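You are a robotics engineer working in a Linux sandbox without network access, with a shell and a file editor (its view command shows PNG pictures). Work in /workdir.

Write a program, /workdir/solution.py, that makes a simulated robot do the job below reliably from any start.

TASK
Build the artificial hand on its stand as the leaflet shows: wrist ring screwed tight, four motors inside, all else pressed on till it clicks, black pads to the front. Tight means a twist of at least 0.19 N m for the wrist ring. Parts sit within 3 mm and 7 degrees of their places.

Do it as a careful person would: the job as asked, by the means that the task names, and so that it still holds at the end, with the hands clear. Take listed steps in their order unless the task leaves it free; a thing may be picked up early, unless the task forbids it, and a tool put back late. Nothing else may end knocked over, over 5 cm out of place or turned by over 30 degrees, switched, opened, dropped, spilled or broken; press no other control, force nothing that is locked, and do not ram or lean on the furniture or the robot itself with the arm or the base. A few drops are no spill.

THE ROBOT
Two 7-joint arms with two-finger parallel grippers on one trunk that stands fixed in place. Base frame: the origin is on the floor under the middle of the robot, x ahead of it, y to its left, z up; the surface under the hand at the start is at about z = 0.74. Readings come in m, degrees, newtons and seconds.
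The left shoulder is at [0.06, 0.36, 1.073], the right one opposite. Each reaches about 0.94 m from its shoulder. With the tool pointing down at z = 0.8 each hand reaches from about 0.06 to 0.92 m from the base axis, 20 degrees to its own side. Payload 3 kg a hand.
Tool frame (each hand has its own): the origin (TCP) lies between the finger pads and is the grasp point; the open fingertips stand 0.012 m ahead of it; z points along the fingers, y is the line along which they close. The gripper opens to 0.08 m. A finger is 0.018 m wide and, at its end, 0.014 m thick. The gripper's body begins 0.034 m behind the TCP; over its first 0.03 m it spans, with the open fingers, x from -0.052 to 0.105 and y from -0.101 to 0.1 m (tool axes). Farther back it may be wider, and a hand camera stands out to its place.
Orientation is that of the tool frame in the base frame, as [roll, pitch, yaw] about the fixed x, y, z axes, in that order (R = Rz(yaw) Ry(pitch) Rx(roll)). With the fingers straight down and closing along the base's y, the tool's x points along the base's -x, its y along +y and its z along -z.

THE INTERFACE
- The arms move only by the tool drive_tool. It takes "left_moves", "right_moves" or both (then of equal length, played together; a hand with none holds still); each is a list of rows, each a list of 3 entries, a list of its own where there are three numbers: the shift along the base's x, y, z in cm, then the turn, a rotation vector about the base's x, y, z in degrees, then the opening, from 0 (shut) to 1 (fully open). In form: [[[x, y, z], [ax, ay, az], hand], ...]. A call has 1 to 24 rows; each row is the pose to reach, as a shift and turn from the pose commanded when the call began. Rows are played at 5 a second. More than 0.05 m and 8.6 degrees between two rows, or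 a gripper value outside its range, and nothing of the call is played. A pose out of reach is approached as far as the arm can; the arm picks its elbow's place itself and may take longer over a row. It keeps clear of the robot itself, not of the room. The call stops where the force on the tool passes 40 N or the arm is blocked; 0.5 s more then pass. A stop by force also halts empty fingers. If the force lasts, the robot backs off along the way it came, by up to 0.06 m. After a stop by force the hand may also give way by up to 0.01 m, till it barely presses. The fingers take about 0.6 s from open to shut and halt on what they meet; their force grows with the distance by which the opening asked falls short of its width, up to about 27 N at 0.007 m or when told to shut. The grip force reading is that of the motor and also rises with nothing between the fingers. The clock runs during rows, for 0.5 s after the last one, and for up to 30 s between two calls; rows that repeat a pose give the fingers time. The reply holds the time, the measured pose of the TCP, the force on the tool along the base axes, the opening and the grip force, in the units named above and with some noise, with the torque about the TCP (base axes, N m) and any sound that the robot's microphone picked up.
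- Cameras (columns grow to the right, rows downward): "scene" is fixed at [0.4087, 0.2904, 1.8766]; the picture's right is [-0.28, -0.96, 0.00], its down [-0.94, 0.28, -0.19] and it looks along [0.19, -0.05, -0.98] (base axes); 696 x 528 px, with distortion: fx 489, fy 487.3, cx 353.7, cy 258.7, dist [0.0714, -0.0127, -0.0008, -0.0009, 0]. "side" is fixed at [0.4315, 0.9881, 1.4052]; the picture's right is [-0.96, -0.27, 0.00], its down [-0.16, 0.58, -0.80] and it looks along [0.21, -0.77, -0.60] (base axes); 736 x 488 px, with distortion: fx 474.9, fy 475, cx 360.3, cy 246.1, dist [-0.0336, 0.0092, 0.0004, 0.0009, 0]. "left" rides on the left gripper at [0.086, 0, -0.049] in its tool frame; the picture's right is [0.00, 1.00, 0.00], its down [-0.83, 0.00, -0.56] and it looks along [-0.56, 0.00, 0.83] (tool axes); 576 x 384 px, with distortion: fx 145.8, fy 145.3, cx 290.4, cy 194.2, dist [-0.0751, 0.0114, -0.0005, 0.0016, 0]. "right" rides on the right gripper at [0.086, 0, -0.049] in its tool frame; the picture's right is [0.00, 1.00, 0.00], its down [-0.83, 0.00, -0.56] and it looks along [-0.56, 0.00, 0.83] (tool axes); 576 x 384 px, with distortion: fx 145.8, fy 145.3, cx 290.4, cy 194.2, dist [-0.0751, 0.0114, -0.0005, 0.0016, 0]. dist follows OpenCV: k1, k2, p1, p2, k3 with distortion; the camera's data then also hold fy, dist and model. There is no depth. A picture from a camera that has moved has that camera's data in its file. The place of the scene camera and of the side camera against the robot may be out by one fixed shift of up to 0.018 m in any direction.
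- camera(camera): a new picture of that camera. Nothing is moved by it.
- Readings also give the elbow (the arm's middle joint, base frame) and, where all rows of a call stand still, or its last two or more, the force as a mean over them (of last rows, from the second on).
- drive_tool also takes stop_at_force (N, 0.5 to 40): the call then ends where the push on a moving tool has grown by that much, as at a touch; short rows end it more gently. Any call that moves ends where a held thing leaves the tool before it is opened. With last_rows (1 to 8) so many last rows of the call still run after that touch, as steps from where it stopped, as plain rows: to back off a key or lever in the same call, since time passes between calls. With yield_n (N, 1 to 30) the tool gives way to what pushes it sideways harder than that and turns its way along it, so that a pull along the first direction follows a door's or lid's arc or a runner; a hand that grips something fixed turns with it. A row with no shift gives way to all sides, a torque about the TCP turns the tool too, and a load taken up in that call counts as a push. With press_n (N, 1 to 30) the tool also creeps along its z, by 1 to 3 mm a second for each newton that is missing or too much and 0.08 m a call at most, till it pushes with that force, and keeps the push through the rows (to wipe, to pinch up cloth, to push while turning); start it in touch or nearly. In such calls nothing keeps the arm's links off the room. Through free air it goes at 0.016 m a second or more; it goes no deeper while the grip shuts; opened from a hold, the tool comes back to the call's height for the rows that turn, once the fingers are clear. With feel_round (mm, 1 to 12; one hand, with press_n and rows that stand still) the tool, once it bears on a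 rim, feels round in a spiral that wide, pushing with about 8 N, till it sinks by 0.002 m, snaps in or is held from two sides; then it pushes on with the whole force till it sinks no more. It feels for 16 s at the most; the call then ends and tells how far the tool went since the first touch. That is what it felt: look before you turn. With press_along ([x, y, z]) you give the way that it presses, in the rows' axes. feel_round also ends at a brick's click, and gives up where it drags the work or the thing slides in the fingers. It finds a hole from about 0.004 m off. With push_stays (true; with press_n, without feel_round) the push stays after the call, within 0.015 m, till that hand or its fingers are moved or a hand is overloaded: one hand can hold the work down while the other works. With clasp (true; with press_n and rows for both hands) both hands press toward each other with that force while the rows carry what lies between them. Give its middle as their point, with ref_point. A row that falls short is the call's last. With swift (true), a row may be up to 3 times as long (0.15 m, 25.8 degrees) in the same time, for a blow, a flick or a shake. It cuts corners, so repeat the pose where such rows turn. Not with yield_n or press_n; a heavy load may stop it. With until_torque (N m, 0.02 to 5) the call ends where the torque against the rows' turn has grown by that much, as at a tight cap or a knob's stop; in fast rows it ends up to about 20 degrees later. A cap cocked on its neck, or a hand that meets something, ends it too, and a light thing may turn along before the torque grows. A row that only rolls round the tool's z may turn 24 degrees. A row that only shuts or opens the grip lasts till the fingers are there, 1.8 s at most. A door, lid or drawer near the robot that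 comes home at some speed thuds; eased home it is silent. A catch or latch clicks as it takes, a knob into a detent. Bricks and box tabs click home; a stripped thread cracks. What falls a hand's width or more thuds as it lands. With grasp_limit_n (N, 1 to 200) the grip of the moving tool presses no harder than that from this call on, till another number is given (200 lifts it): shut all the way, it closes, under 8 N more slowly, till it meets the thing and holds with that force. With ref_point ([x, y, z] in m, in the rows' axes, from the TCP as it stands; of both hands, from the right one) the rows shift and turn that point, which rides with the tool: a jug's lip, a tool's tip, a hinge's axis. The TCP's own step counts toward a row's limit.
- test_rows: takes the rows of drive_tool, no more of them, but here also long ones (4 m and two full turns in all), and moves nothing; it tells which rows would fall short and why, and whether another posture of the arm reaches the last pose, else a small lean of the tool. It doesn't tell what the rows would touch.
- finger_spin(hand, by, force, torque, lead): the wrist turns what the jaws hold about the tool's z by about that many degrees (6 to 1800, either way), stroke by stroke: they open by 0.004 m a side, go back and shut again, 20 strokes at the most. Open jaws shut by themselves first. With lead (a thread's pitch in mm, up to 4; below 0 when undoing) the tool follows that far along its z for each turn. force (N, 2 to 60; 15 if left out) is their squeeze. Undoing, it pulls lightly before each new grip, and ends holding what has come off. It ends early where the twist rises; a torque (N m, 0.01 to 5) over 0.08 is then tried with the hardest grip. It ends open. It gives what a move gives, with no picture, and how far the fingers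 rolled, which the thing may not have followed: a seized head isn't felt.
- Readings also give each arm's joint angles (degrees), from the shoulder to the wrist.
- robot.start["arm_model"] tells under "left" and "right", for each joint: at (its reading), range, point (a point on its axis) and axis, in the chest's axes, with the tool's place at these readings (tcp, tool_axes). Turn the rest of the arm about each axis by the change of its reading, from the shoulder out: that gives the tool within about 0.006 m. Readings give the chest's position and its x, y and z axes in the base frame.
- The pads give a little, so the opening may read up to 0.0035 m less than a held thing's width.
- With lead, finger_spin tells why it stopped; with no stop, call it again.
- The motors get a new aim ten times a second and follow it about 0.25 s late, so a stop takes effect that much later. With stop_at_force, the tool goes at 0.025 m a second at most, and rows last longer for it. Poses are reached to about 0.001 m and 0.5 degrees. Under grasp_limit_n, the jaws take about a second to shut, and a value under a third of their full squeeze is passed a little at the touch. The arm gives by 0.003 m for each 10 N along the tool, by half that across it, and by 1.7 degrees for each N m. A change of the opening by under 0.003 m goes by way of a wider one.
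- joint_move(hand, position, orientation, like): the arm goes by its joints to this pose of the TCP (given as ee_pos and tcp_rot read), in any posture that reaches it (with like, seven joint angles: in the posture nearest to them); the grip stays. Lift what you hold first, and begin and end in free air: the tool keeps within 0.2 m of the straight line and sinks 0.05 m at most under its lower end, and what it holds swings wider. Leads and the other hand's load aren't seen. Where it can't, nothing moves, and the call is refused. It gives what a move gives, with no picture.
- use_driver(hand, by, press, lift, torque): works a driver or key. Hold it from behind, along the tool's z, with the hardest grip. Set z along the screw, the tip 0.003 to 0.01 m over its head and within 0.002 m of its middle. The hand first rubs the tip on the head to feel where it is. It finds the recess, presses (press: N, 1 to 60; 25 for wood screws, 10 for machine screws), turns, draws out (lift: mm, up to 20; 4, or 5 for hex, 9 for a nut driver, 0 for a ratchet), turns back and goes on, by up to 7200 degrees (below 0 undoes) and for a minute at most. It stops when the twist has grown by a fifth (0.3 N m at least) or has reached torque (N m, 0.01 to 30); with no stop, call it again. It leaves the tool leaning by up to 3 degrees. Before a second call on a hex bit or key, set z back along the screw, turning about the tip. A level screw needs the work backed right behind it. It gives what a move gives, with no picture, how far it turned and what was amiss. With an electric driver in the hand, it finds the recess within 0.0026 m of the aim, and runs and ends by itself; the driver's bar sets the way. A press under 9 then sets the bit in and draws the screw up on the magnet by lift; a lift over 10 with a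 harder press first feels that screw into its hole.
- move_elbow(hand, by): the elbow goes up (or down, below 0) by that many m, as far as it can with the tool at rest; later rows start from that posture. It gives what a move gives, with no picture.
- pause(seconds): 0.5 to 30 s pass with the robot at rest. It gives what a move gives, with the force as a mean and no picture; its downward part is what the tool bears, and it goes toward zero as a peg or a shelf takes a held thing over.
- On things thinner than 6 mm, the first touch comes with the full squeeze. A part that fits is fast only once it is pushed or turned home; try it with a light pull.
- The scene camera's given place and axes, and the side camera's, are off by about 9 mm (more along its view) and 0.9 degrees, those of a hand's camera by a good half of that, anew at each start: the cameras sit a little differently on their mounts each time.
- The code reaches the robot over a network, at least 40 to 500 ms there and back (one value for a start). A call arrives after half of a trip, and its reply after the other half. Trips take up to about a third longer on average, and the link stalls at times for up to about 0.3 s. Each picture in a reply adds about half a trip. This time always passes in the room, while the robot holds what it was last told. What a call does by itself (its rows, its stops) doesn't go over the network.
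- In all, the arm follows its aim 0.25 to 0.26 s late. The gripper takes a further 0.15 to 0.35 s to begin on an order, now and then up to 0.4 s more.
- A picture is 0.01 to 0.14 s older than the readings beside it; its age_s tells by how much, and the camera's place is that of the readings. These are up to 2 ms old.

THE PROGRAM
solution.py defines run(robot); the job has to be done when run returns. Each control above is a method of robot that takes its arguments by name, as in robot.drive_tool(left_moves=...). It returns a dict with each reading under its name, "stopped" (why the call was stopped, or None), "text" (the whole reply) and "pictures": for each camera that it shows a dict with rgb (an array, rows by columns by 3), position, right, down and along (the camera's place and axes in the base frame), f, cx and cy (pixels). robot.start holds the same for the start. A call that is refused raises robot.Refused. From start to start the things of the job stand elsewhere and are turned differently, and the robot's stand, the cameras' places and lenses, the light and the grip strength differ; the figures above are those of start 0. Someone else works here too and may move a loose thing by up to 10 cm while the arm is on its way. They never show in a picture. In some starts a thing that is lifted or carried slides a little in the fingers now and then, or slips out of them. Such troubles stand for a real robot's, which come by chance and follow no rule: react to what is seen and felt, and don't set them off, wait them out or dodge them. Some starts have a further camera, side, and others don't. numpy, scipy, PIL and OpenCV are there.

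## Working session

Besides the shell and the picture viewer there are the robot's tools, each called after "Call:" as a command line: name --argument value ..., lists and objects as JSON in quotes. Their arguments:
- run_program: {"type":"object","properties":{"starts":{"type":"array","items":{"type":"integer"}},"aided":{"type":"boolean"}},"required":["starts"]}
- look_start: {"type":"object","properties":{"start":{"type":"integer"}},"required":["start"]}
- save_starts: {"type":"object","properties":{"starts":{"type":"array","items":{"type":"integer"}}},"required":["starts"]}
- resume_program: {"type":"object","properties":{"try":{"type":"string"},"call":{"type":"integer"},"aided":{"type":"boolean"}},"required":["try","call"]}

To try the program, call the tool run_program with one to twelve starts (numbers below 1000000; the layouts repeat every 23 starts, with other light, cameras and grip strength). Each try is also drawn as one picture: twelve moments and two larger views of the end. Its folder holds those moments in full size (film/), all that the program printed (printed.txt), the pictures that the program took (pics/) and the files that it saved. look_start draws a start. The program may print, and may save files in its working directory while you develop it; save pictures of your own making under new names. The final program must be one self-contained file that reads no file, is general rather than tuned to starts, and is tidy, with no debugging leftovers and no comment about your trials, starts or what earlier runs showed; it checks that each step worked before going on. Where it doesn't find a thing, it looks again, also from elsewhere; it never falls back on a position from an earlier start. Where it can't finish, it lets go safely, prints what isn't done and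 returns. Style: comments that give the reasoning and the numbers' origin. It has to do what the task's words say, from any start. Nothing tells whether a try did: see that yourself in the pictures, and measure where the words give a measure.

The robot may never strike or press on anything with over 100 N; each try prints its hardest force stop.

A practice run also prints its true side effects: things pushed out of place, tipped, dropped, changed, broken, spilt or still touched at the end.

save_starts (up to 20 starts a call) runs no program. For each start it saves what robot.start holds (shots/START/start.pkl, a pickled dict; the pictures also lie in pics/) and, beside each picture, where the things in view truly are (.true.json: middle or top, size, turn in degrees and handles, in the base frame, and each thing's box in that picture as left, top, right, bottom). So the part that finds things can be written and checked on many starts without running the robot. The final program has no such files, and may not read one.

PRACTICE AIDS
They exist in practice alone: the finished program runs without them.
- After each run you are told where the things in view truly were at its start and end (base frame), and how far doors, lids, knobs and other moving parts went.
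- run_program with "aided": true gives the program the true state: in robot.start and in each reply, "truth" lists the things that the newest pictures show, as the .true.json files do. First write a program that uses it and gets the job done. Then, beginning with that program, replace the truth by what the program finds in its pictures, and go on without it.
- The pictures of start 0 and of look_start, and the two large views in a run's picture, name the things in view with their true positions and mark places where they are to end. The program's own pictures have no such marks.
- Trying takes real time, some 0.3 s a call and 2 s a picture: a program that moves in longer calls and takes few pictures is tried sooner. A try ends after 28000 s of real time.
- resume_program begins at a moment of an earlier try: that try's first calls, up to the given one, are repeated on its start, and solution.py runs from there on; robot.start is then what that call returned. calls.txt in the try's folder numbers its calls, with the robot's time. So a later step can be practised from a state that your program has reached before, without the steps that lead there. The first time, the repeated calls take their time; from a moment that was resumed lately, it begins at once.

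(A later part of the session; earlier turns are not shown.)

```bash
cd /workdir; wc -l src/*; cat src/00_head* src/10_geometry* src/20_arm*
```

```text
    16 src/00_head.py
   112 src/10_geometry.py
   144 src/20_arm.py
   182 src/30_shapes.py
   263 src/40_views.py
   139 src/45_kinds.py
   316 src/50_finding.py
   136 src/55_scene.py
   301 src/60_planning.py
   443 src/70_job.py
  2052 total
"""Builds the artificial hand on its stand, in the order of the leaflet.

Lengths are in metres and angles in degrees, but shapes are written in millimetres.
"""
import functools
import itertools

import cv2
import numpy as np
from scipy import ndimage
from scipy.optimize import least_squares
from scipy.spatial import ConvexHull
from scipy.spatial.transform import Rotation

TABLE = 0.74  # height of the table top, from the robot's description
MM = 1e-3
# ------------------------------------------------------------------------------------------
# Frames. A pose is a 4 x 4 matrix; most helpers also take stacks of them.
# ------------------------------------------------------------------------------------------

def rotation(vector):
    """Rotation matrices of rotation vectors given in radians."""
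    vector = np.array(vector, float)
    return Rotation.from_rotvec(vector.reshape(-1, 3)).as_matrix().reshape(vector.shape + (3,))


def rotation_vector(matrix):
    matrix = np.array(matrix, float)
    return Rotation.from_matrix(matrix.reshape(-1, 3, 3)).as_rotvec().reshape(matrix.shape[:-1])


def frame(turn=np.eye(3), place=(0, 0, 0)):
    turn, place = np.asarray(turn, float), np.asarray(place, float)
    pose = np.zeros(np.broadcast_shapes(turn.shape[:-2], place.shape[:-1]) + (4, 4))
    pose[..., :3, :3], pose[..., :3, 3], pose[..., 3, 3] = turn, place, 1
    return pose


def about(axis, degrees):
    """Pose that turns about the axis 'x', 'y' or 'z'."""
    return frame(rotation(np.radians(degrees)[..., None] * np.eye(3)['xyz'.index(axis)]))


def shift(x, y, z):
    return frame(place=(x, y, z))


def offset(x, y, z):
    """Pose that shifts by millimetres."""
    return shift(x * MM, y * MM, z * MM)


def nudge(step):
    """Pose of a small step: a shift and a rotation vector."""
    return frame(rotation(step[3:]), step[:3])


def inverse(pose):
    return np.linalg.inv(pose)


def carry(pose, points):
    """Points given in a frame, seen from outside it."""
    return points @ np.swapaxes(pose[..., :3, :3], -1, -2) + pose[..., None, :3, 3]


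def unit(vectors):
    return vectors / np.maximum(np.linalg.norm(vectors, axis=-1, keepdims=True), 1e-12)


def square_up(matrix):
    """The rotation nearest to a matrix of rounded axes."""
    u, _, vt = np.linalg.svd(matrix)
    return u @ vt


def wrap(degrees):
    return (degrees + 180) % 360 - 180


def angle_between(a, b):
    return np.degrees(np.linalg.norm(rotation_vector(np.swapaxes(a, -1, -2)[..., :3, :3] @ b[..., :3, :3]), axis=-1))


def distance(a, b):
    return np.linalg.norm(a[..., :3, 3] - b[..., :3, 3], axis=-1)


def raised(pose, height):
    return shift(0, 0, height) @ pose


DOWN = about('y', 180)  # fingers straight down, closing along the base's y


def tool_pose(place, heading, tilt=0):
    """Tool pointing down; its camera looks towards `heading`, and `tilt` leans the fingers that way."""
    return shift(*place) @ about('z', heading) @ about('y', -tilt) @ DOWN


def lean_of(tools):
    """Degrees from straight down."""
    return np.degrees(np.arccos(np.clip(-tools[..., 2, 2], -1, 1)))


def lean_and_heading(pose):
    """Splits a tool's orientation into its lean from straight down (a rotation vector) and its heading."""
    z = pose[..., :3, 2]
    axis = np.stack([z[..., 1], -z[..., 0], 0 * z[..., 0]], -1)
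    lean = unit(axis) * np.arccos(np.clip(-z[..., 2:], -1, 1))
    upright = rotation(-lean) @ pose[..., :3, :3]
    return lean, np.degrees(np.arctan2(-upright[..., 1, 0], -upright[..., 0, 0]))


def blend(a, b, turn=None, step=0.04, count=1):
    """Tool poses from a (left out) to b, near enough to each other to be rows of a move.

    The heading changes by `turn`, which may be the long way round; else by the least amount.
    """
    (lean_a, heading_a), (lean_b, heading_b) = lean_and_heading(a), lean_and_heading(b)
    if turn is None:
        turn = wrap(heading_b - heading_a)
    angle = np.hypot(turn, np.degrees(np.linalg.norm(lean_b - lean_a)))
    count = max(count, int(np.ceil(max(distance(a, b) / step, angle / 7.5))))  # rows may turn 8.6 degrees
    t = np.arange(1, count + 1)[:, None] / count
    poses = frame(rotation(lean_a + t * (lean_b - lean_a))) @ about('z', heading_a + t[:, 0] * turn) @ DOWN
    poses[:, :3, 3] = a[:3, 3] + t * (b - a)[:3, 3]
    return poses
# ------------------------------------------------------------------------------------------
# The arms
# ------------------------------------------------------------------------------------------

WIDEST = 0.08  # opening of the gripper


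class Trouble(Exception):
    """A step didn't go as meant. The job looks again and tries once more."""


class Link:
    """Passes calls to the robot and keeps the newest readings, and the last sound."""

    def __init__(self, robot):
        self.robot = robot
        self.readings = robot.start
        self.sound = None

    def call(self, name, **arguments):
        try:
            reply = getattr(self.robot, name)(**arguments)
        except self.robot.Refused as refusal:
            raise Trouble(f'{name} was refused: {refusal}')
        if 'left_ee_pos' in reply:
            self.readings = reply
        self.sound = reply.get('heard') or self.sound
        return reply


class Arm:
    """One arm: its readings, its kinematics and its moves."""

    def __init__(self, link, side):
        self.link, self.side = link, side
        start = link.robot.start
        model = start['arm_model'][side]
        chest = frame(square_up(np.array(start['chest axes']).T), start['chest position'])
        self.zero = np.radians(model['at'])
        self.limits = np.radians(model['range'])
        self.points = carry(chest, np.array(model['point']))
        self.axes = unit(np.array(model['axis']) @ chest[:3, :3].T)
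        self.tool = chest @ frame(square_up(np.array(model['tool_axes']).T), model['tcp'])
        self.shoulder = self.points[0]
        self.opening = WIDEST  # what the fingers were last told

    def read(self, name):
        return self.link.readings[f'{self.side}_{name}']

    @property
    def pose(self):
        return frame(Rotation.from_euler('xyz', self.read('tcp_rot'), degrees=True).as_matrix(), self.read('ee_pos'))

    @property
    def joints(self):
        return np.radians(self.read('joint angles'))

    @property
    def width(self):
        return self.read('width')

    @property
    def push(self):
        """The force with which the hand bears down."""
        return self.link.readings.get(f'{self.side}_mean force', self.read('ft_force'))[2]

    def chain(self, joints):
        """For each row of joint angles: the tool's pose, and a point and the axis of every joint."""
        pose, points, axes = frame(place=np.zeros((len(joints), 3))), [], []
        for i in range(7):
            points.append(carry(pose, self.points[i:i + 1])[:, 0])
            axes.append(pose[:, :3, :3] @ self.axes[i])
            turn = rotation((joints[:, i] - self.zero[i])[:, None] * self.axes[i])
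            pose = pose @ frame(turn, self.points[i] - turn @ self.points[i])
        return pose @ self.tool, np.stack(points, 1), np.stack(axes, 1)

    def stretch(self, goals):
        """Distance from the shoulder to the wrist, which is 0.719 m with the elbow at its stop.

        By the arm model the wrist lies 0.207 m behind the TCP and 0.088 m off the tool's axis.
        """
        span = goals[..., :3, 3] - 0.207 * goals[..., :3, 2] - self.shoulder
        along = (span * goals[..., :3, 2]).sum(-1)
        return np.hypot(along, np.sqrt(np.maximum((span ** 2).sum(-1) - along ** 2, 0)) - 0.088)

    def solve(self, goals, tolerance=1 * MM):
        """Joint angles for tool poses, with the elbow up, and which of the poses they reach."""
        def bearing(poses):
            span = poses[..., :3, 3] - 0.2 * poses[..., :3, 2] - self.shoulder
            return np.arctan2(span[..., 1], span[..., 0])

        def twist(poses):
            return np.radians(lean_and_heading(poses)[1]) - bearing(poses)

        joints = np.tile(self.zero, (len(goals), 1))
        joints[:, 0] += np.sign(self.axes[0, 2]) * (bearing(goals) - bearing(self.tool))
        joints[:, [2, 4]] = 0
        roll = self.zero[6] + np.sign(self.axes[6, 2]) * (twist(goals) - twist(self.tool))
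        middle = self.limits[6].mean()
        joints[:, 6] = middle + np.radians(wrap(np.degrees(roll - middle)))
        free = np.array([1, 1, 0, 1, 1, 1, 1])  # the third joint would swing the elbow aside
        margin = np.radians([5, 3, 5, 5, 10, 10, 12])  # the arm's own choice of posture differs a little
        for _ in range(25):
            pose, points, axes = self.chain(joints)
            turn = rotation_vector(goals[:, :3, :3] @ np.swapaxes(pose[:, :3, :3], 1, 2))
            error = np.concatenate([(goals - pose)[:, :3, 3], 0.3 * turn], 1)
            rates = np.concatenate([np.cross(axes, pose[:, None, :3, 3] - points), 0.3 * axes], 2) * free[:, None]
            step = (rates @ np.linalg.solve(np.swapaxes(rates, 1, 2) @ rates + 1e-4 * np.eye(6), error[..., None]))[..., 0]
            step /= np.maximum(1, np.abs(step).max(1, keepdims=True) / 0.35)
            joints = np.clip(joints + step, self.limits[:, 0] + margin, self.limits[:, 1] - margin)
        return joints, np.linalg.norm(error, axis=1) < tolerance

    def turn_to(self, goal):
        """The change of heading that leads to a pose without winding the last joint past its stop."""
        turn = wrap(lean_and_heading(goal)[1] - lean_and_heading(self.pose)[1])
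        roll = np.sign(self.axes[6, 2]) * np.degrees(self.solve(goal[None])[0][0, 6] - self.joints[6])
        return turn + 360 * round((roll - turn) / 360)

    def rows(self, poses):
        """Rows counted from the measured pose, which takes out the arm's steady error of about 1 mm."""
        now = self.pose
        turns = np.degrees(rotation_vector(poses[:, :3, :3] @ now[:3, :3].T))
        return [[(100 * (pose - now)[:3, 3]).tolist(), turn.tolist(), self.opening / WIDEST]
                for pose, turn in zip(poses, turns)]

    def play(self, poses, settle=0, **options):
        """Goes through the poses and rests `settle` rows at the last. Returns the last reply."""
        poses = np.concatenate([poses] + [poses[-1:]] * settle)
        for part in np.array_split(poses, -(-len(poses) // 22)):  # 22 rows turn less than 180 degrees
            reply = self.link.call('drive_tool', **{f'{self.side}_moves': self.rows(part)}, **options)
            if reply['stopped'] or any('out of reach' in key for key in reply):
                break
        return reply

    def go(self, goal, step=0.04, settle=0, **options):
        return self.play(blend(self.pose, goal, step=step), settle, **options)

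    def stay(self, count=1, **options):
        rows = [[[0, 0, 0], [0, 0, 0], self.opening / WIDEST]] * count
        return self.link.call('drive_tool', **{f'{self.side}_moves': rows}, **options)

    def set_fingers(self, opening):
        self.opening = min(opening, WIDEST)
        return self.stay()
```

```bash
cd /workdir; cat src/30_shapes* src/40_views* src/45_kinds*
```

```text
# ------------------------------------------------------------------------------------------
# Shapes. A thing is a set of convex pieces, each of one material.
# ------------------------------------------------------------------------------------------

def rect(z, half_x, half_y, radius=0, x=0, y=0):
    """Corners of a level rectangle, rounded by `radius`."""
    arc = np.radians([0, 45, 90]) if radius else [0]
    return [(x + a * (half_x - radius + radius * np.cos(t)), y + b * (half_y - radius + radius * np.sin(t)), z)
            for a in (-1, 1) for b in (-1, 1) for t in arc]


def block(z0, z1, half_x, half_y, radius=0, x=0, y=0):
    return rect(z0, half_x, half_y, radius, x, y) + rect(z1, half_x, half_y, radius, x, y)


def circle(z, radius, x=0, sides=20):
    radius *= 1 + (np.pi / sides) ** 2 / 3  # so that the polygon is as wide as the circle on average
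    return [(x + radius * np.cos(t), radius * np.sin(t), z) for t in np.arange(sides) * 2 * np.pi / sides]


def rod(z0, z1, radius, x=0, sides=20):
    return circle(z0, radius, x, sides) + circle(z1, radius, x, sides)


def peg(z0, z1, x=0, y=0, half_x=3.3, half_y=4.4):
    return 'steel', block(z0, z1 - 0.8, half_x, half_y, 0, x, y) + rect(z1, half_x - 0.8, half_y - 0.8, 0, x, y)


class Shape:
    """Convex pieces, given as (material, corners in mm)."""

    def __init__(self, pieces):
        self.materials = np.array([material for material, _ in pieces] + ['none'])
        self.pieces = [np.array(corners, float) * MM for _, corners in pieces]
        self.hulls = [ConvexHull(corners) for corners in self.pieces]
        self.first_plane, planes, edges, edge_planes, edge_piece = [], [], [], [], []
        for k, hull in enumerate(self.hulls):
            rounded = np.round(hull.equations * [1e3, 1e3, 1e3, 1e5])
            _, kept, face = np.unique(rounded, axis=0, return_index=True, return_inverse=True)
            face = face.ravel() + len(planes)
            for f, (triangle, neighbours) in enumerate(zip(hull.simplices, hull.neighbors)):
                for corner, other in enumerate(neighbours):
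                    if other > f and face[f] != face[other]:
                        edges.append(hull.points[np.delete(triangle, corner)])
                        edge_planes.append((face[f], face[other]))
                        edge_piece.append(k)
            self.first_plane.append(len(planes))
            planes.extend(hull.equations[kept])
        self.planes, self.edges = np.array(planes), np.array(edges)
        self.edge_planes, self.edge_piece = np.array(edge_planes), np.array(edge_piece)
        self.corners = np.vstack(self.pieces)
        self.middle = (self.corners.min(0) + self.corners.max(0)) / 2
        self.radius = np.linalg.norm(self.corners - self.middle, axis=1).max()

    def cast(self, origin, rays):
        """The piece that each ray meets first (-1: none), and after how many of its lengths."""
        rate = (rays @ self.planes[:, :3].T).astype(np.float32)
        rate[rate == 0] = 1e-12
        t = -(self.planes[:, :3] @ origin + self.planes[:, 3]).astype(np.float32) / rate
        enter = np.maximum.reduceat(np.where(rate < 0, t, -np.inf), self.first_plane, 1)
        leave = np.minimum.reduceat(np.where(rate > 0, t, np.inf), self.first_plane, 1)
        enter = np.where((enter < leave) & (enter > 0), enter, np.inf)
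        t = enter.min(1)
        return np.where(np.isfinite(t), enter.argmin(1), -1), t

    def depth_inside(self, points):
        """How deep each point lies in the shape; below 0 outside."""
        return -np.maximum.reduceat(points @ self.planes[:, :3].T + self.planes[:, 3], self.first_plane, 1).min(1)

    def outline(self, eye, step):
        """Points, `step` apart, where one material ends as seen from `eye`.

        Also gives the outward direction at each, and the materials inside and outside.
        """
        facing = self.planes[:, :3] @ eye + self.planes[:, 3] > 0
        edge = np.flatnonzero(facing[self.edge_planes[:, 0]] != facing[self.edge_planes[:, 1]])
        a, b = self.edges[edge, 0], self.edges[edge, 1]
        across = np.cross(b - a, a - eye)
        length = np.linalg.norm(across, axis=1) / np.linalg.norm(a - eye, axis=1)
        ends = np.cumsum(length)
        at = np.arange(step / 2, ends[-1], step)
        i = np.searchsorted(ends, at)
        points = b[i] - ((ends[i] - at) / length[i])[:, None] * (b - a)[i]
        outward, edge = unit(across[i]), edge[i]
        outward *= np.sign((outward * self.planes[self.edge_planes[edge], :3].sum(1)).sum(1))[:, None]
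        inner, _ = self.cast(eye, points - 0.3 * MM * outward - eye)
        outer, t = self.cast(eye, points + 0.4 * MM * outward - eye)
        seen = (inner == self.edge_piece[edge]) & (self.materials[inner] != self.materials[outer])
        seen &= t > 1 - 4 * MM / np.linalg.norm(points - eye, axis=1)
        return points[seen], outward[seen], self.materials[inner[seen]], self.materials[outer[seen]]

    def wire(self, spacing):
        """Points along the edges, at most `spacing` apart."""
        points = np.vstack([np.linspace(a, b, 2 + int(np.linalg.norm(b - a) / spacing)) for a, b in self.edges])
        return points[np.unique(np.round(points / MM), axis=0, return_index=True)[1]]

    def skin(self, spacing):
        """Points spread evenly over the outside, one for each `spacing` squared: places, normals, materials."""
        triangles = np.vstack([hull.points[hull.simplices] for hull in self.hulls])
        normals = np.vstack([hull.equations[:, :3] for hull in self.hulls])
        materials = np.repeat(self.materials[:-1], [len(hull.simplices) for hull in self.hulls])
        sides = triangles[:, 1:] - triangles[:, :1]
        ends = np.cumsum(np.linalg.norm(np.cross(sides[:, 0], sides[:, 1]), axis=1) / 2)
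        i = np.searchsorted(ends, np.arange(spacing ** 2 / 2, ends[-1], spacing ** 2))
        weights = np.arange(len(i))[:, None] * [0.7548777, 0.5698403] % 1  # a sequence that fills a square evenly
        weights = np.where(weights.sum(1, keepdims=True) > 1, 1 - weights, weights)
        points = triangles[i, 0] + (weights[..., None] * sides[i]).sum(1)
        outside = self.depth_inside(points + 0.02 * MM * normals[i]) < 0
        return points[outside], normals[i][outside], materials[i][outside]


# The sizes were measured by fitting these outlines to close pictures of each part. A part's own
# frame has its origin under the foot, z up and the black pad towards -y; the thumb is on the +x side.
PITCH = 21  # between the fingers, and between the motors
ROW = (np.arange(4) - 1.5) * PITCH
KNUCKLES = (19.8, 23.8, 26.8, 23.8)  # tops of the bar's four blocks

LABEL = ('black', block(11, 12.3, 21.5, 5.5, y=-44.2))  # the word FRONT on the stand's plate
STAND = Shape([
    ('steel', rod(0, 11, 59.5, sides=40) + circle(12, 58.5, sides=40)),
    ('steel', rod(12, 36, 19)), ('steel', rod(36, 51, 14.2)), peg(51, 74, half_x=9, half_y=6), LABEL])
RING = Shape([('blue', rod(0, 20, 22, sides=24)), ('any', rod(-0.05, 20.05, 15, sides=24))])
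PALM = Shape([
    ('white', rect(0, 24.6, 13.9, 4) + rect(33.7, 42.8, 16, 4) + rect(69, 43.6, 15.4, 4)
     + rect(72.4, 43.4, 14.6, 4) + rect(74.8, 41, 12.2, 2)),
    ('black', rect(17.4, 18, 3, y=-15.2) + rect(37.4, 32, 3, y=-15.2) + rect(65.3, 33.7, 3, y=-15.2)),
    ('dark', block(33, 55, 19.7, 11.15, y=24.15)), ('black', block(54, 55.05, 16.9, 7, y=25.5)),  # battery pocket
    ('white', block(25.3, 31, 19.55, 12, 3, 49.55, -3.1) + rect(32.5, 18, 10.5, 2, 49.55, -3.1)
     + rect(5, 2, 10, 0, 29, -3.1)), peg(32.5, 42.4, 58.4, -3.1)]  # the thumb's ledge
    + [('black', rod(73.8, 74.85, 6.2, x, 12)) for x in ROW])
MOTOR = Shape([('mirror', rod(0, 22.5, 6, sides=16)), ('gold', rod(22.5, 33, 6, sides=16) + circle(34, 5, sides=16))])
BAR = Shape([
    ('dark', rect(0, 41.8, 12.8, 1.5) + block(2.1, 16.5, 43.9, 14.9, 3) + rect(18.6, 41.8, 12.8, 1.5)),
    ('black', block(3.1, 15, 38.8, 2.35, y=-15.25))]
    + [('dark', block(17.6, top, 9.2, 10, x=x)) for x, top in zip(ROW, KNUCKLES)]
    + [peg(top, top + 9.9, x) for x, top in zip(ROW, KNUCKLES)])
BATTERY = Shape([('orange', block(0, 45, 16, 6.2)), ('black', block(22, 37, 13, 6.4))])
THUMB_LINK = Shape([
    ('yellow', rect(0, 8.8, 8.8, 1.5) + block(1.5, 11, 10.3, 10.3, 2.5)),
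    ('yellow', rect(11, 10.3, 10.3, 2.5) + rect(32, 10.2, 10.3, 2.5, 11) + rect(33.5, 8.7, 8.8, 1.5, 11)),
    peg(33.5, 43.8, 12), ('black', rect(13.9, 7.1, 1.5, 0, 1.3, -9.9) + rect(27.6, 7.1, 1.5, 0, 9.4, -9.9))])
THUMB_TIP = Shape([
    ('yellow', block(0, 9, 10, 10, 2)),
    ('yellow', rect(9, 10, 10, 2) + rect(23.7, 10, 9.75, 2, y=-1.25) + rect(31.2, 10, 9.7, 2, y=-4.5)
     + rect(34.2, 9.5, 5.9, 2, y=-7.6) + rect(35.8, 8, 2.4, 1, y=-8.4)),
    ('black', rect(14.3, 7, 1.5, y=-10.6) + rect(32.1, 7, 1.5, y=-12.8))])
LINK = Shape([
    ('white', rect(0, 7.5, 7.5, 1.5) + block(1.5, 37, 9, 9, 2.5) + rect(40, 7.5, 7.5, 1.5)),
    peg(40, 50), ('black', block(14, 34, 6, 1.8, y=-8.8))])
TIP = Shape([
    ('white', block(0, 10.7, 8.7, 8.5, 2)),
    ('white', rect(10.7, 8.7, 8.5, 2) + rect(26.3, 8.7, 8.5, 2, y=-1.2) + rect(33.5, 8.6, 7.7, 2, y=-3.9)
     + rect(40.8, 6.8, 6.6, 2, y=-6.4) + rect(43.6, 4.3, 3.2, 1, y=-8)),
    ('black', rect(14.3, 5.3, 1.5, y=-8.9) + rect(40.3, 5.3, 1.5, y=-13.2))])


def finger_pieces(opening):
    """Both fingers in the tool frame: they reach 12 mm past the TCP and widen towards the gripper's body."""
    pieces = []
    for side in (-1, 1):
        inner = opening / MM / 2
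        pieces += [('robot', block(-9, 12, 9, 7, y=side * (inner + 7))),
                   ('robot', rect(-9, 9.5, 7, y=side * (inner + 9)) + block(-34, -20, 10.5, 8, y=side * (inner + 20)))]
    return pieces


# The rest of the hand in the tool frame, measured with the other hand's camera.
HAND_PIECES = [
    ('robot', rect(-34, 19, 101, 10) + rect(-95, 31, 101, 15) + rect(-105, 31, 80, 15)),  # body
    ('robot', block(-82, -45, 11, 16, x=-41)),  # plug
    ('robot', rod(-175, -105, 46, sides=16)), ('robot', block(-160, -115, 25, 30, 10, y=-62))]  # wrist
CAMERA_PIECES = [('robot', rect(-48, 3, 14, x=94) + rect(-68, 18, 14, x=93) + rect(-84, 3, 14, x=90)),
                 ('robot', block(-100, -84, 3, 10, x=32) + block(-80, -64, 3, 10, x=80))]

FINGERS = Shape(finger_pieces(2 * MM)).wire(5 * MM)
BODY = np.vstack([Shape(HAND_PIECES[:2] + CAMERA_PIECES).wire(8 * MM), Shape(HAND_PIECES[2:]).wire(20 * MM),
                  [(x * MM, y * MM, -34 * MM) for x in (-2, 6, 14, 22) for y in range(-96, 97, 8)]])  # and its face


def finger_points(openings):
    """Points of both fingers, for one opening or for many."""
    return FINGERS + (np.asarray(openings)[..., None, None] / 2 - MM) * np.sign(FINGERS * [0, 1, 0])
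# ------------------------------------------------------------------------------------------
# Pictures of the hand cameras, and the fit of a shape's outline to their edges
# ------------------------------------------------------------------------------------------

class Camera:
    """The camera on one hand. `error` is how it truly sits on its mount, found from its own pictures."""

    def __init__(self, arm):
        self.arm = arm
        picture = arm.link.robot.start['pictures'][arm.side]
        self.size = np.array(picture['rgb'].shape[1::-1])
        self.matrix = np.array([[picture['f'], 0, picture['cx']], [0, picture['fy'], picture['cy']], [0, 0, 1]])
        self.distortion = np.array(picture['dist'], float)
        self.error = np.eye(4)
        self.mounts = []
        self.table_colour = None
        self.hand_depths = {}
        columns, rows = np.meshgrid(*map(np.arange, self.size))
        self.rays = self.directions(np.stack([columns, rows], -1)).astype(np.float32)

    def directions(self, pixels):
        flat = cv2.undistortPointsIter(pixels.reshape(-1, 1, 2).astype(float), self.matrix, self.distortion,
                                       None, None, (cv2.TERM_CRITERIA_COUNT, 20, 0))[:, 0]
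        return unit(np.c_[flat, np.ones(len(flat))]).reshape(pixels.shape[:-1] + (3,))

    def project(self, points):
        """Pixels of points in the camera's frame. Points behind it land far outside the picture."""
        depth = np.maximum(points[..., 2], 1 * MM)
        x, y = points[..., 0] / depth, points[..., 1] / depth
        k1, k2, p1, p2, k3 = self.distortion.tolist()
        (fx, _, cx), (_, fy, cy), _ = self.matrix.tolist()
        r2 = np.minimum(x * x + y * y, 25)
        scale = 1 + r2 * (k1 + r2 * (k2 + r2 * k3))
        return np.stack([fx * (x * scale + 2 * p1 * x * y + p2 * (r2 + 2 * x * x)) + cx,
                         fy * (y * scale + 2 * p2 * x * y + p1 * (r2 + 2 * y * y)) + cy], -1)

    @property
    def mount(self):
        """The camera's stated pose in the tool frame, averaged over the rounded readings."""
        mean = np.mean(self.mounts, 0)
        return frame(square_up(mean[:3, :3]), mean[:3, 3])

    def hand_depth(self, width):
        """For each pixel, the distance to the hand itself; endless where the view is free."""
        key = round(width / MM)
        if key not in self.hand_depths:
            hand, pose = Shape(finger_pieces(key * MM) + HAND_PIECES[:1]), self.mount @ self.error
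            rays = self.rays[::2, ::2] @ pose[:3, :3].T
            depth = hand.cast(pose[:3, 3], rays.reshape(-1, 3))[1].reshape(rays.shape[:2])
            depth = ndimage.minimum_filter(depth, 5)  # a margin for the blur and the model's roughness
            self.hand_depths[key] = cv2.resize(depth, tuple(self.size), interpolation=cv2.INTER_NEAREST)
        return self.hand_depths[key]

    def shoot(self):
        picture = self.arm.link.call('camera', camera=self.arm.side)['pictures'][self.arm.side]
        view = View(self, picture)
        self.mounts.append(inverse(self.arm.pose) @ view.stated)
        return view


class View:
    def __init__(self, camera, picture):
        self.camera, self.rgb, self.width = camera, picture['rgb'], camera.arm.width
        axes = np.array([picture['right'], picture['down'], picture['along']]).T
        self.stated = frame(square_up(axes), picture['position'])

    @property
    def pose(self):
        return self.stated @ self.camera.error

    @property
    def tool(self):
        return self.stated @ inverse(self.camera.mount)

    def locate(self, points, depth=None):
        """Where points of the base frame show: flat pixel index, distance, and whether they are in sight."""
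        pose = self.pose.astype(np.float32)
        local = (points.astype(np.float32) - pose[:3, 3]) @ pose[:3, :3]
        pixels = np.rint(self.camera.project(local)).astype(int)
        column, row = pixels[..., 0], pixels[..., 1]
        width, height = self.camera.size
        inside = (column > 2) & (row > 2) & (column < width - 3) & (row < height - 3)
        index = np.where(inside, row * width + column, 0)
        span = np.sqrt((local * local).sum(-1))
        if depth is None:
< truncated lines 268-315 >
...utward = points[seen], outward[seen]
    probes = camera.project(carry(inverse(view.pose), points[:, None] + 1e-5 * np.eye(4, 3)))
    pixels, rates = probes[:, 3], (probes[:, :3] - probes[:, 3:]) / 1e-5
    along = (np.cross(outward, points - eye)[..., None] * rates).sum(1)
    normals = unit(along[:, ::-1] * [1, -1])
    rates = (rates * normals[:, None]).sum(2)
    sign = np.sign((rates * outward).sum(1))[:, None]
    return (points, sign * rates) + edge_offsets(view, pixels, sign * normals, reach, inner[seen], outer[seen])


def trust(offsets, weights, reach):
    """Weights that let stray edges count little and no single picture count too much."""
    weights = weights / (1 + (offsets / (reach / 3)) ** 2)
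    return weights * min(1, 60 / max(weights.sum(), 1e-9))


def moved_about(pose, centre, step):
    """A pose after a small step, given in the base's axes and turning about `centre`."""
    return shift(*centre) @ nudge(step) @ shift(*-centre) @ pose


def fit_outline(shape, pose, views, others=(), spread=(10, 10, 10, 10, 10, 20), reaches=(4, 3, 2, 2, 1.5), axes=np.eye(3)):
    """Moves a shape until its outline lies on the edges of the pictures.

    `spread` tells how far it may be off along and about `axes`, in mm and degrees. Returns the
    pose, and the share of the outline that has an edge within a pixel.
    """
    basis = np.kron(np.eye(2), axes) * np.r_[np.array(spread[:3]) * MM, np.radians(spread[3:])]
    gone, support = np.zeros(6), 0
    for reach in reaches:
        centre = carry(pose, shape.middle[None])[0]
        normal, right, near = np.eye(6), -gone, []
        for view in views:
            points, rates, offsets, weights = measure_outline(shape, pose, view, reach, others)
            rows = np.c_[rates, np.cross(points - centre, rates)] @ basis
            near.extend((np.abs(offsets) < 1) * weights)
            weights = trust(offsets, weights, reach)
            normal, right = normal + rows.T @ (weights[:, None] * rows), right + rows.T @ (weights * offsets)
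        step = np.linalg.solve(normal, right)
        pose, gone, support = moved_about(pose, centre, basis @ step), gone + step, np.sum(near) / (len(near) + 5)
    return pose, support


def match_features(views):
    """Rays that meet the same feature in two pictures: the numbers of both views, and both rays in their cameras."""
    sift, features = cv2.SIFT_create(contrastThreshold=0.02, enable_precise_upscale=True), {}
    for k, view in enumerate(views):
        free = ndimage.binary_erosion(np.isinf(view.camera.hand_depth(view.width)), iterations=10)
        marks, codes = sift.detectAndCompute(cv2.cvtColor(view.rgb, cv2.COLOR_RGB2GRAY), free.astype(np.uint8))
        small = [n for n, mark in enumerate(marks) if mark.size < 8]  # large blobs shift with the perspective
        if len(small) > 5:
            features[k] = view.camera.directions(np.array([marks[n].pt for n in small])), codes[small]
    numbers, rays = [], []
    for i, j in itertools.combinations(features, 2):
        if 0.02 < distance(views[i].pose, views[j].pose) < 0.45:
            for best, second in cv2.BFMatcher().knnMatch(features[i][1], features[j][1], k=2):
                if best.distance < 0.7 * second.distance:
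                    numbers.append((i, j))
                    rays.append((features[i][0][best.queryIdx], features[j][0][best.trainIdx]))
    if len(numbers) < 100:
        raise Trouble('the pictures have too little in common to calibrate the cameras')
    return np.array(numbers), np.array(rays)


def meet_rays(views, numbers, rays):
    """For pairs of rays: by how many pixels they miss each other, where they come closest, and if that is well defined."""
    poses = np.array([view.pose for view in views])[numbers]
    (o1, o2), (d1, d2) = poses[..., :3, 3].swapaxes(0, 1), (poses[..., :3, :3] @ rays[..., None])[..., 0].swapaxes(0, 1)
    n1, n2, across = np.cross(o2 - o1, d1), np.cross(o2 - o1, d2), np.cross(d1, d2)
    gaps = views[0].camera.matrix[0, 0] * (n1 * d2).sum(1) / np.sqrt((n1 ** 2).sum(1) + (n2 ** 2).sum(1))
    sine = np.maximum(np.linalg.norm(across, axis=1), 1e-6)
    spans = np.array([(n2 * across).sum(1), (n1 * across).sum(1)]) / sine ** 2
    return gaps, o1 + spans[0, :, None] * d1, (sine > 0.1) & (spans.min(0) > 0.06)


MOUNT_SPREAD = np.r_[[5 * MM] * 3, np.radians([0.5] * 3)]  # of a hand camera, from the robot's description


def calibrate_on_features(cameras, views):
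    """Finds how the cameras sit on their mounts, so that matched rays meet. Returns where they meet."""
    numbers, rays = match_features(views)
    gaps, _, defined = meet_rays(views, numbers, rays)
    likely = defined & (np.abs(gaps) < 12)  # a mount three spreads off shifts a near feature that far
    numbers, rays = numbers[likely], rays[likely]

    def misses(steps):
        for camera, step in zip(cameras, steps.reshape(-1, 6)):
            camera.error = nudge(step * MOUNT_SPREAD)
        return np.r_[meet_rays(views, numbers, rays)[0], 0.1 * steps]

    def descend(steps):
        for tolerance in (1.5, 0.6, 0.25):  # pixels
            result = least_squares(misses, steps, loss='cauchy', f_scale=tolerance, max_nfev=15)
            steps = result.x
        return result

    # Half of the matches are wrong, so the search can get stuck: it starts from several guesses.
    guesses = np.random.default_rng(0).normal(size=(3, 6 * len(cameras)))
    misses(min(map(descend, np.r_[0 * guesses[:1], guesses, -guesses]), key=lambda result: result.cost).x)
    for camera in cameras:
        camera.hand_depths.clear()
    gaps, points, _ = meet_rays(views, numbers, rays)
    return points[np.abs(gaps) < 0.6]


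def calibrate_on_things(cameras, things):
    """Refines the cameras' mounts together with the poses of things, from the outlines in their pictures."""
    size = 6 * len(cameras)
    # What stands on the table keeps its height, which fixes the cameras' height too. In a rack, motors stand 2 mm higher.
    grounded = [thing.foot < TABLE + 4 * MM and thing.kind.name != 'motor' for thing in things]
    spreads = [[0.01, 0.01, 1e-5 if fixed else 0.01, 1e-5, 1e-5, 0.3] for fixed in grounded]
    for thing, fixed in zip(things, grounded):
        thing.pose = raised(thing.pose, (TABLE - thing.foot) * fixed)
    for reach in (2.5, 2, 1.5, 1.5):
        prior = np.r_[np.tile(MOUNT_SPREAD, len(cameras)), np.ravel(spreads)]
        normal, right = np.diag(prior ** -2), np.zeros(len(prior))
        for k, thing in enumerate(things):
            for view in thing.views:
                others = [other for other in things if other is not thing]
                points, rates, offsets, weights = measure_outline(thing.shape, thing.pose, view, reach, others)
                axes, eye = view.pose[:3, :3], view.pose[:3, 3]
                rows = np.c_[-rates @ axes, -np.cross(points - eye, rates) @ axes, rates, np.cross(points - thing.middle, rates)]
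                index = np.r_[6 * cameras.index(view.camera) + np.arange(6), size + 6 * k + np.arange(6)]
                weights = trust(offsets, weights, reach)
                normal[np.ix_(index, index)] += rows.T @ (weights[:, None] * rows)
                right[index] += rows.T @ (weights * offsets)
        steps = np.linalg.solve(normal, right).reshape(-1, 6)
        for camera, step in zip(cameras, steps):
            camera.error = camera.error @ nudge(step)
        for thing, step in zip(things, steps[len(cameras):]):
            thing.pose = moved_about(thing.pose, thing.middle, step)
# ------------------------------------------------------------------------------------------
# The kinds of parts
# ------------------------------------------------------------------------------------------

def resting_poses(shape):
    """The ways in which a shape can rest on a level plane with its middle over the origin, upright first."""
    centre = shape.skin(3 * MM)[0].mean(0)
    faces = ConvexHull(shape.corners).equations
    heights = -(faces[:, :3] @ centre + faces[:, 3])
    downs = [np.array([0, 0, -1.])]
    for face, height in sorted(zip(faces, heights), key=lambda pair: pair[1]):
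        # Steady is a face on which a tilt of 16 degrees to any side leaves the centre higher.
        tilts = rotation(np.radians(16) * unit(np.cross(face[:3], np.array(list(itertools.product((-1.1, 0, 1), repeat=3))))))
        steady = ((shape.corners - centre) @ (tilts @ face[:3]).T).max(0).min() > height - 1e-5
        if steady and max(face[:3] @ down for down in downs) < np.cos(np.radians(25)):
            downs.append(face[:3])
    poses = []
    for down in downs:
        axis = np.cross(down, [0, 0, -1]) + [1e-9, 0, 0]
        pose = frame(rotation(unit(axis) * np.arccos(np.clip(-down[2], -1, 1)))) @ shift(*-shape.middle)
        poses.append(raised(pose, -carry(pose, shape.corners)[:, 2].min()))
    return np.array(poses)


class Grips:
    """The ways to hold a part: tool poses in its frame, the widths between the pads, and what each costs.

    A hold gives a point between two opposite faces, how the closing line lies, the width in mm, and
    an extra cost if it is one for want of better.
    The hand may come from any side round the closing line, and take the point more or less deep.
    """

    def __init__(self, shape, holds):
        pad = np.array([(x, 0, z) for x in range(-8, 9, 2) for z in np.arange(-8.5, 12, 2)]) * MM
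        approaches = np.array([about('y', angle) @ about('z', flip) @ DOWN @ offset(0, 0, -depth)
                               for angle in (-5, 5, *range(0, 360, 10)) for flip in (0, 180) for depth in range(0, 16, 3)])
        skin, rows = np.vstack([shape.skin(shape.radius / 9)[0], shape.corners]), []
        centre_of_mass = shape.pieces[0].mean(0)
        for centre, closing, width, *extra in holds:
            hand = Shape(finger_pieces((width + 2) * MM) + [('robot', block(-90, -31, 22, 101, x=10))])
            for pose in offset(*centre) @ closing @ approaches:
                sides = [shape.depth_inside(carry(pose, pad + [0, side * (width / 2 - 1.5) * MM, 0])) > 0 for side in (-1, 1)]
                contact = (sides[0] & sides[1]).mean()
                points = carry(inverse(pose), skin)
                if contact > 0.08 and hand.depth_inside(points).max() < 0:
                    passed = points[(np.abs(points[:, 0]) < 11 * MM) & (points[:, 2] < 13 * MM), 1]
                    # Off the part's axis its weight, or the pressing, would turn it between the pads.
                    lever = np.linalg.norm((pose[:3, 3] - centre_of_mass)[:2])
                    rows.append((pose, width * MM, max(width * MM, 2 * np.abs(passed).max()),
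                                 0.4 / contact + (lever / (15 * MM)) ** 2 + sum(extra)))
        self.poses, self.widths, self.spans, self.costs = map(np.array, zip(*rows))


class Kind:
    """`twins` are the turns that leave a part looking, and fitting, the same."""

    def __init__(self, name, shape, holds=(), count=1, twins=np.eye(4)[None], rests=None):
        self.name, self.shape, self.holds, self.count, self.twins = name, shape, holds, count, twins
        self.rests = resting_poses(shape) if rests is None else rests
        self.spacing = np.clip(shape.radius / 7, 2.5 * MM, 7 * MM)
        self.skin = shape.skin(self.spacing)
        self.colour = shape.materials[1 if shape.materials[0] == 'mirror' else 0]

    def grips(self):
        return Grips(self.shape, self.holds)


def round_rests(shape):
    """A round part stands, lies or stands on its head."""
    poses = about('x', np.array([0, 90, 180])) @ shift(*-shape.middle)
    return np.array([raised(pose, -carry(pose, shape.corners)[:, 2].min()) for pose in poses])


ANY_TURN = about('z', np.arange(0, 360, 15))
FRONT, SIDES, ENDS = np.eye(4), about('z', 90), about('x', 90)  # closing along the part's y, x or z
KINDS = {kind.name: kind for kind in (
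    Kind('stand', STAND, rests=np.eye(4)[None]),
    Kind('palm', PALM, [((x, -1.4, 60), FRONT, 33.6) for x in (-25, 0, 25)]
         + [((0, 26, 44), SIDES, 39.4), ((0, 0, 37.4), ENDS, 74.8)]),
    Kind('knuckle bar', BAR, [((x, -1.35, 9.5), FRONT, 32.5) for x in (-21, 0, 21)]
         + [((0, y, 33), SIDES, 69.6, 8) for y in (-3, 3)]),  # by its outer pegs, should it lie on its back
    Kind('wrist ring', RING, [((0, 0, 9.5), SIDES, 44)], twins=ANY_TURN, rests=round_rests(RING)[:2]),
    Kind('battery', BATTERY, [((0, y, z), SIDES, 32) for y, z in ((0, 22), (0, 38), (-3, 38), (3, 38))]
         + [((0, 0, 32), FRONT, 12.8)],
         twins=about('z', np.array([0, 180]))),
    Kind('thumb link', THUMB_LINK, [((5, -0.55, 20), FRONT, 21.7), ((9, -0.55, 27), FRONT, 21.7),
                                    ((12, 0, 39), FRONT, 8.8), ((5.5, 0, 21.5), about('y', 27.6) @ SIDES, 18.2)]),
    Kind('thumb tip', THUMB_TIP, [((0, -2, 21), about('x', 5), 22.4), ((0, -0.5, 19), SIDES, 20.2)]),
    Kind('motor', MOTOR, [((0, 0, z), SIDES, 12) for z in (10, 30)], 4, ANY_TURN, round_rests(MOTOR)),
    Kind('finger link', LINK, [((0, -0.8, 27), FRONT, 19.6), ((0, 0, 27), SIDES, 18)], 4),
    Kind('fingertip', TIP, [((0, -2.4, 25), about('x', 9), 19), ((0, -1.5, 24), SIDES, 17.7)], 4))}


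class Thing:
    """A part, or the stand. `views` are the pictures that show it where it is now."""

    def __init__(self, kind, pose, views=()):
        self.kind, self.shape, self.pose, self.views = kind, kind.shape, pose, list(views)
        self.built = False
        self.doubtful = False
        self.cleared = False  # it is known to be out of the building's way
        self.failures = []  # arms and tool poses with which fetching it went wrong

    @property
    def middle(self):
        return carry(self.pose, self.shape.middle[None])[0]

    @property
    def upright(self):
        return self.pose[2, 2] > np.cos(np.radians(10))

    @property
    def foot(self):
        return carry(self.pose, self.shape.corners)[:, 2].min()

    @property
    def top(self):
        return carry(self.pose, self.shape.corners)[:, 2].max()


class Step:
    """A part's place in the palm's frame, and how far it goes in or on, both in mm."""

    def __init__(self, name, place, depth):
        self.kind, self.place, self.depth = KINDS[name], offset(*place), depth * MM


PALM_ON_STAND = offset(0, 0, 56)  # on the post, 36 mm high, and the tight ring


def leaflet_steps(row):
    """The leaflet's order. It leaves the order within four like parts free; `row` gives that."""
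    return ([Step('wrist ring', (0, 0, -20), 38), Step('palm', (0, 0, 0), 18)]
            + [Step('motor', (ROW[k], 0, 53), 22) for k in row]
            + [Step('knuckle bar', (0, 0, 75), 12), Step('battery', (0, 26, 37.5), 18),
               Step('thumb link', (58.4, -3.1, 32.5), 10), Step('thumb tip', (70.4, -3.1, 66), 10)]
            + [Step('finger link', (ROW[k], 0, 75 + KNUCKLES[k]), 10) for k in row]
            + [Step('fingertip', (ROW[k], 0, 115 + KNUCKLES[k]), 10) for k in row])
```

```bash
cd /workdir; sed -n 78,135p src/40_views.py
```

```text
        local = (points.astype(np.float32) - pose[:3, 3]) @ pose[:3, :3]
        pixels = np.rint(self.camera.project(local)).astype(int)
        column, row = pixels[..., 0], pixels[..., 1]
        width, height = self.camera.size
        inside = (column > 2) & (row > 2) & (column < width - 3) & (row < height - 3)
        index = np.where(inside, row * width + column, 0)
        span = np.sqrt((local * local).sum(-1))
        if depth is None:
            depth = self.camera.hand_depth(self.width)
        return index, span, inside & (span < depth.ravel()[index] + 3 * MM)


def edge_offsets(view, pixels, normals, reach, inner, outer):
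    """Looks across each outline point for the nearest strong edge: its offset in pixels and a weight."""
    steps = np.arange(-reach - 1, reach + 1.01, 0.5)
    profile = 0
    for aside in (-0.6, 0.6):
        at = (pixels + aside * normals[:, ::-1] * [1, -1])[:, None] + steps[:, None] * normals[:, None]
        profile = profile + cv2.remap(view.rgb, *at.astype(np.float32).transpose(2, 0, 1), cv2.INTER_CUBIC) / 2
    change, steps = profile[:, 2:] - profile[:, :-2], steps[1:-1]
    light = change.mean(-1)
    hue = np.linalg.norm(change - light[..., None], axis=-1)
    # Next to a black piece only an edge that is dark on that side counts.
    light = np.where((inner == 'black')[:, None], np.maximum(light, 0), light)
    light = np.where((outer == 'black')[:, None], np.minimum(light, 0), light)
    strength = np.hypot(light, 2 * hue)
    peak = (strength[:, 1:-1] >= strength[:, :-2]) & (strength[:, 1:-1] > strength[:, 2:])
    merit = peak * np.sqrt(strength[:, 1:-1]) * np.exp(-0.5 * (steps[1:-1] / (0.7 * reach)) ** 2)
    k, i = merit.argmax(1) + 1, np.arange(len(pixels))
    before, top, after = strength[i, k - 1], strength[i, k], strength[i, k + 1]
    offsets = steps[k] + np.clip(0.25 * (before - after) / np.minimum(before - 2 * top + after, -1e-6), -0.5, 0.5)
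    return offsets, peak.any(1) * top ** 2 / (top ** 2 + 10 ** 2)  # the grain is a few grey levels


def measure_outline(shape, pose, view, reach, others=()):
    """Compares the outline of a shape with a picture. `others` are things that may hide it.

    Gives the outline points (base frame), how fast their offsets change as they move, the
    offsets in pixels and their weights.
    """
    camera, eye = view.camera, view.pose[:3, 3]
    own_eye = carry(inverse(pose), eye[None])[0]
    step = 2 * np.linalg.norm(own_eye - shape.middle) / camera.matrix[0, 0]
    points, outward, inner, outer = shape.outline(own_eye, max(step, shape.radius / 25))
    sunk = (inner == 'mirror') & (points[:, 2] < 11 * MM)  # a motor's foot may be hidden in a rack
    points, outward = carry(pose, points), outward @ pose[:3, :3].T
    seen = view.locate(points)[2] & ~sunk
    sight = unit(carry(pose, shape.middle[None])[0] - eye)
    for other in others:
        if np.linalg.norm(np.cross(other.middle - eye, sight)) < shape.radius + other.shape.radius:
            back = inverse(other.pose)
            origin = carry(back, eye[None])[0]
            seen &= other.shape.cast(origin, carry(back, points) - origin)[1] > 0.99
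    if not seen.any():
        return np.zeros((0, 3)), np.zeros((0, 3)), np.zeros(0), np.zeros(0)
    points, outward = points[seen], outward[seen]
    probes = camera.project(carry(inverse(view.pose), points[:, None] + 1e-5 * np.eye(4, 3)))
    pixels, rates = probes[:, 3], (probes[:, :3] - probes[:, 3:]) / 1e-5
```

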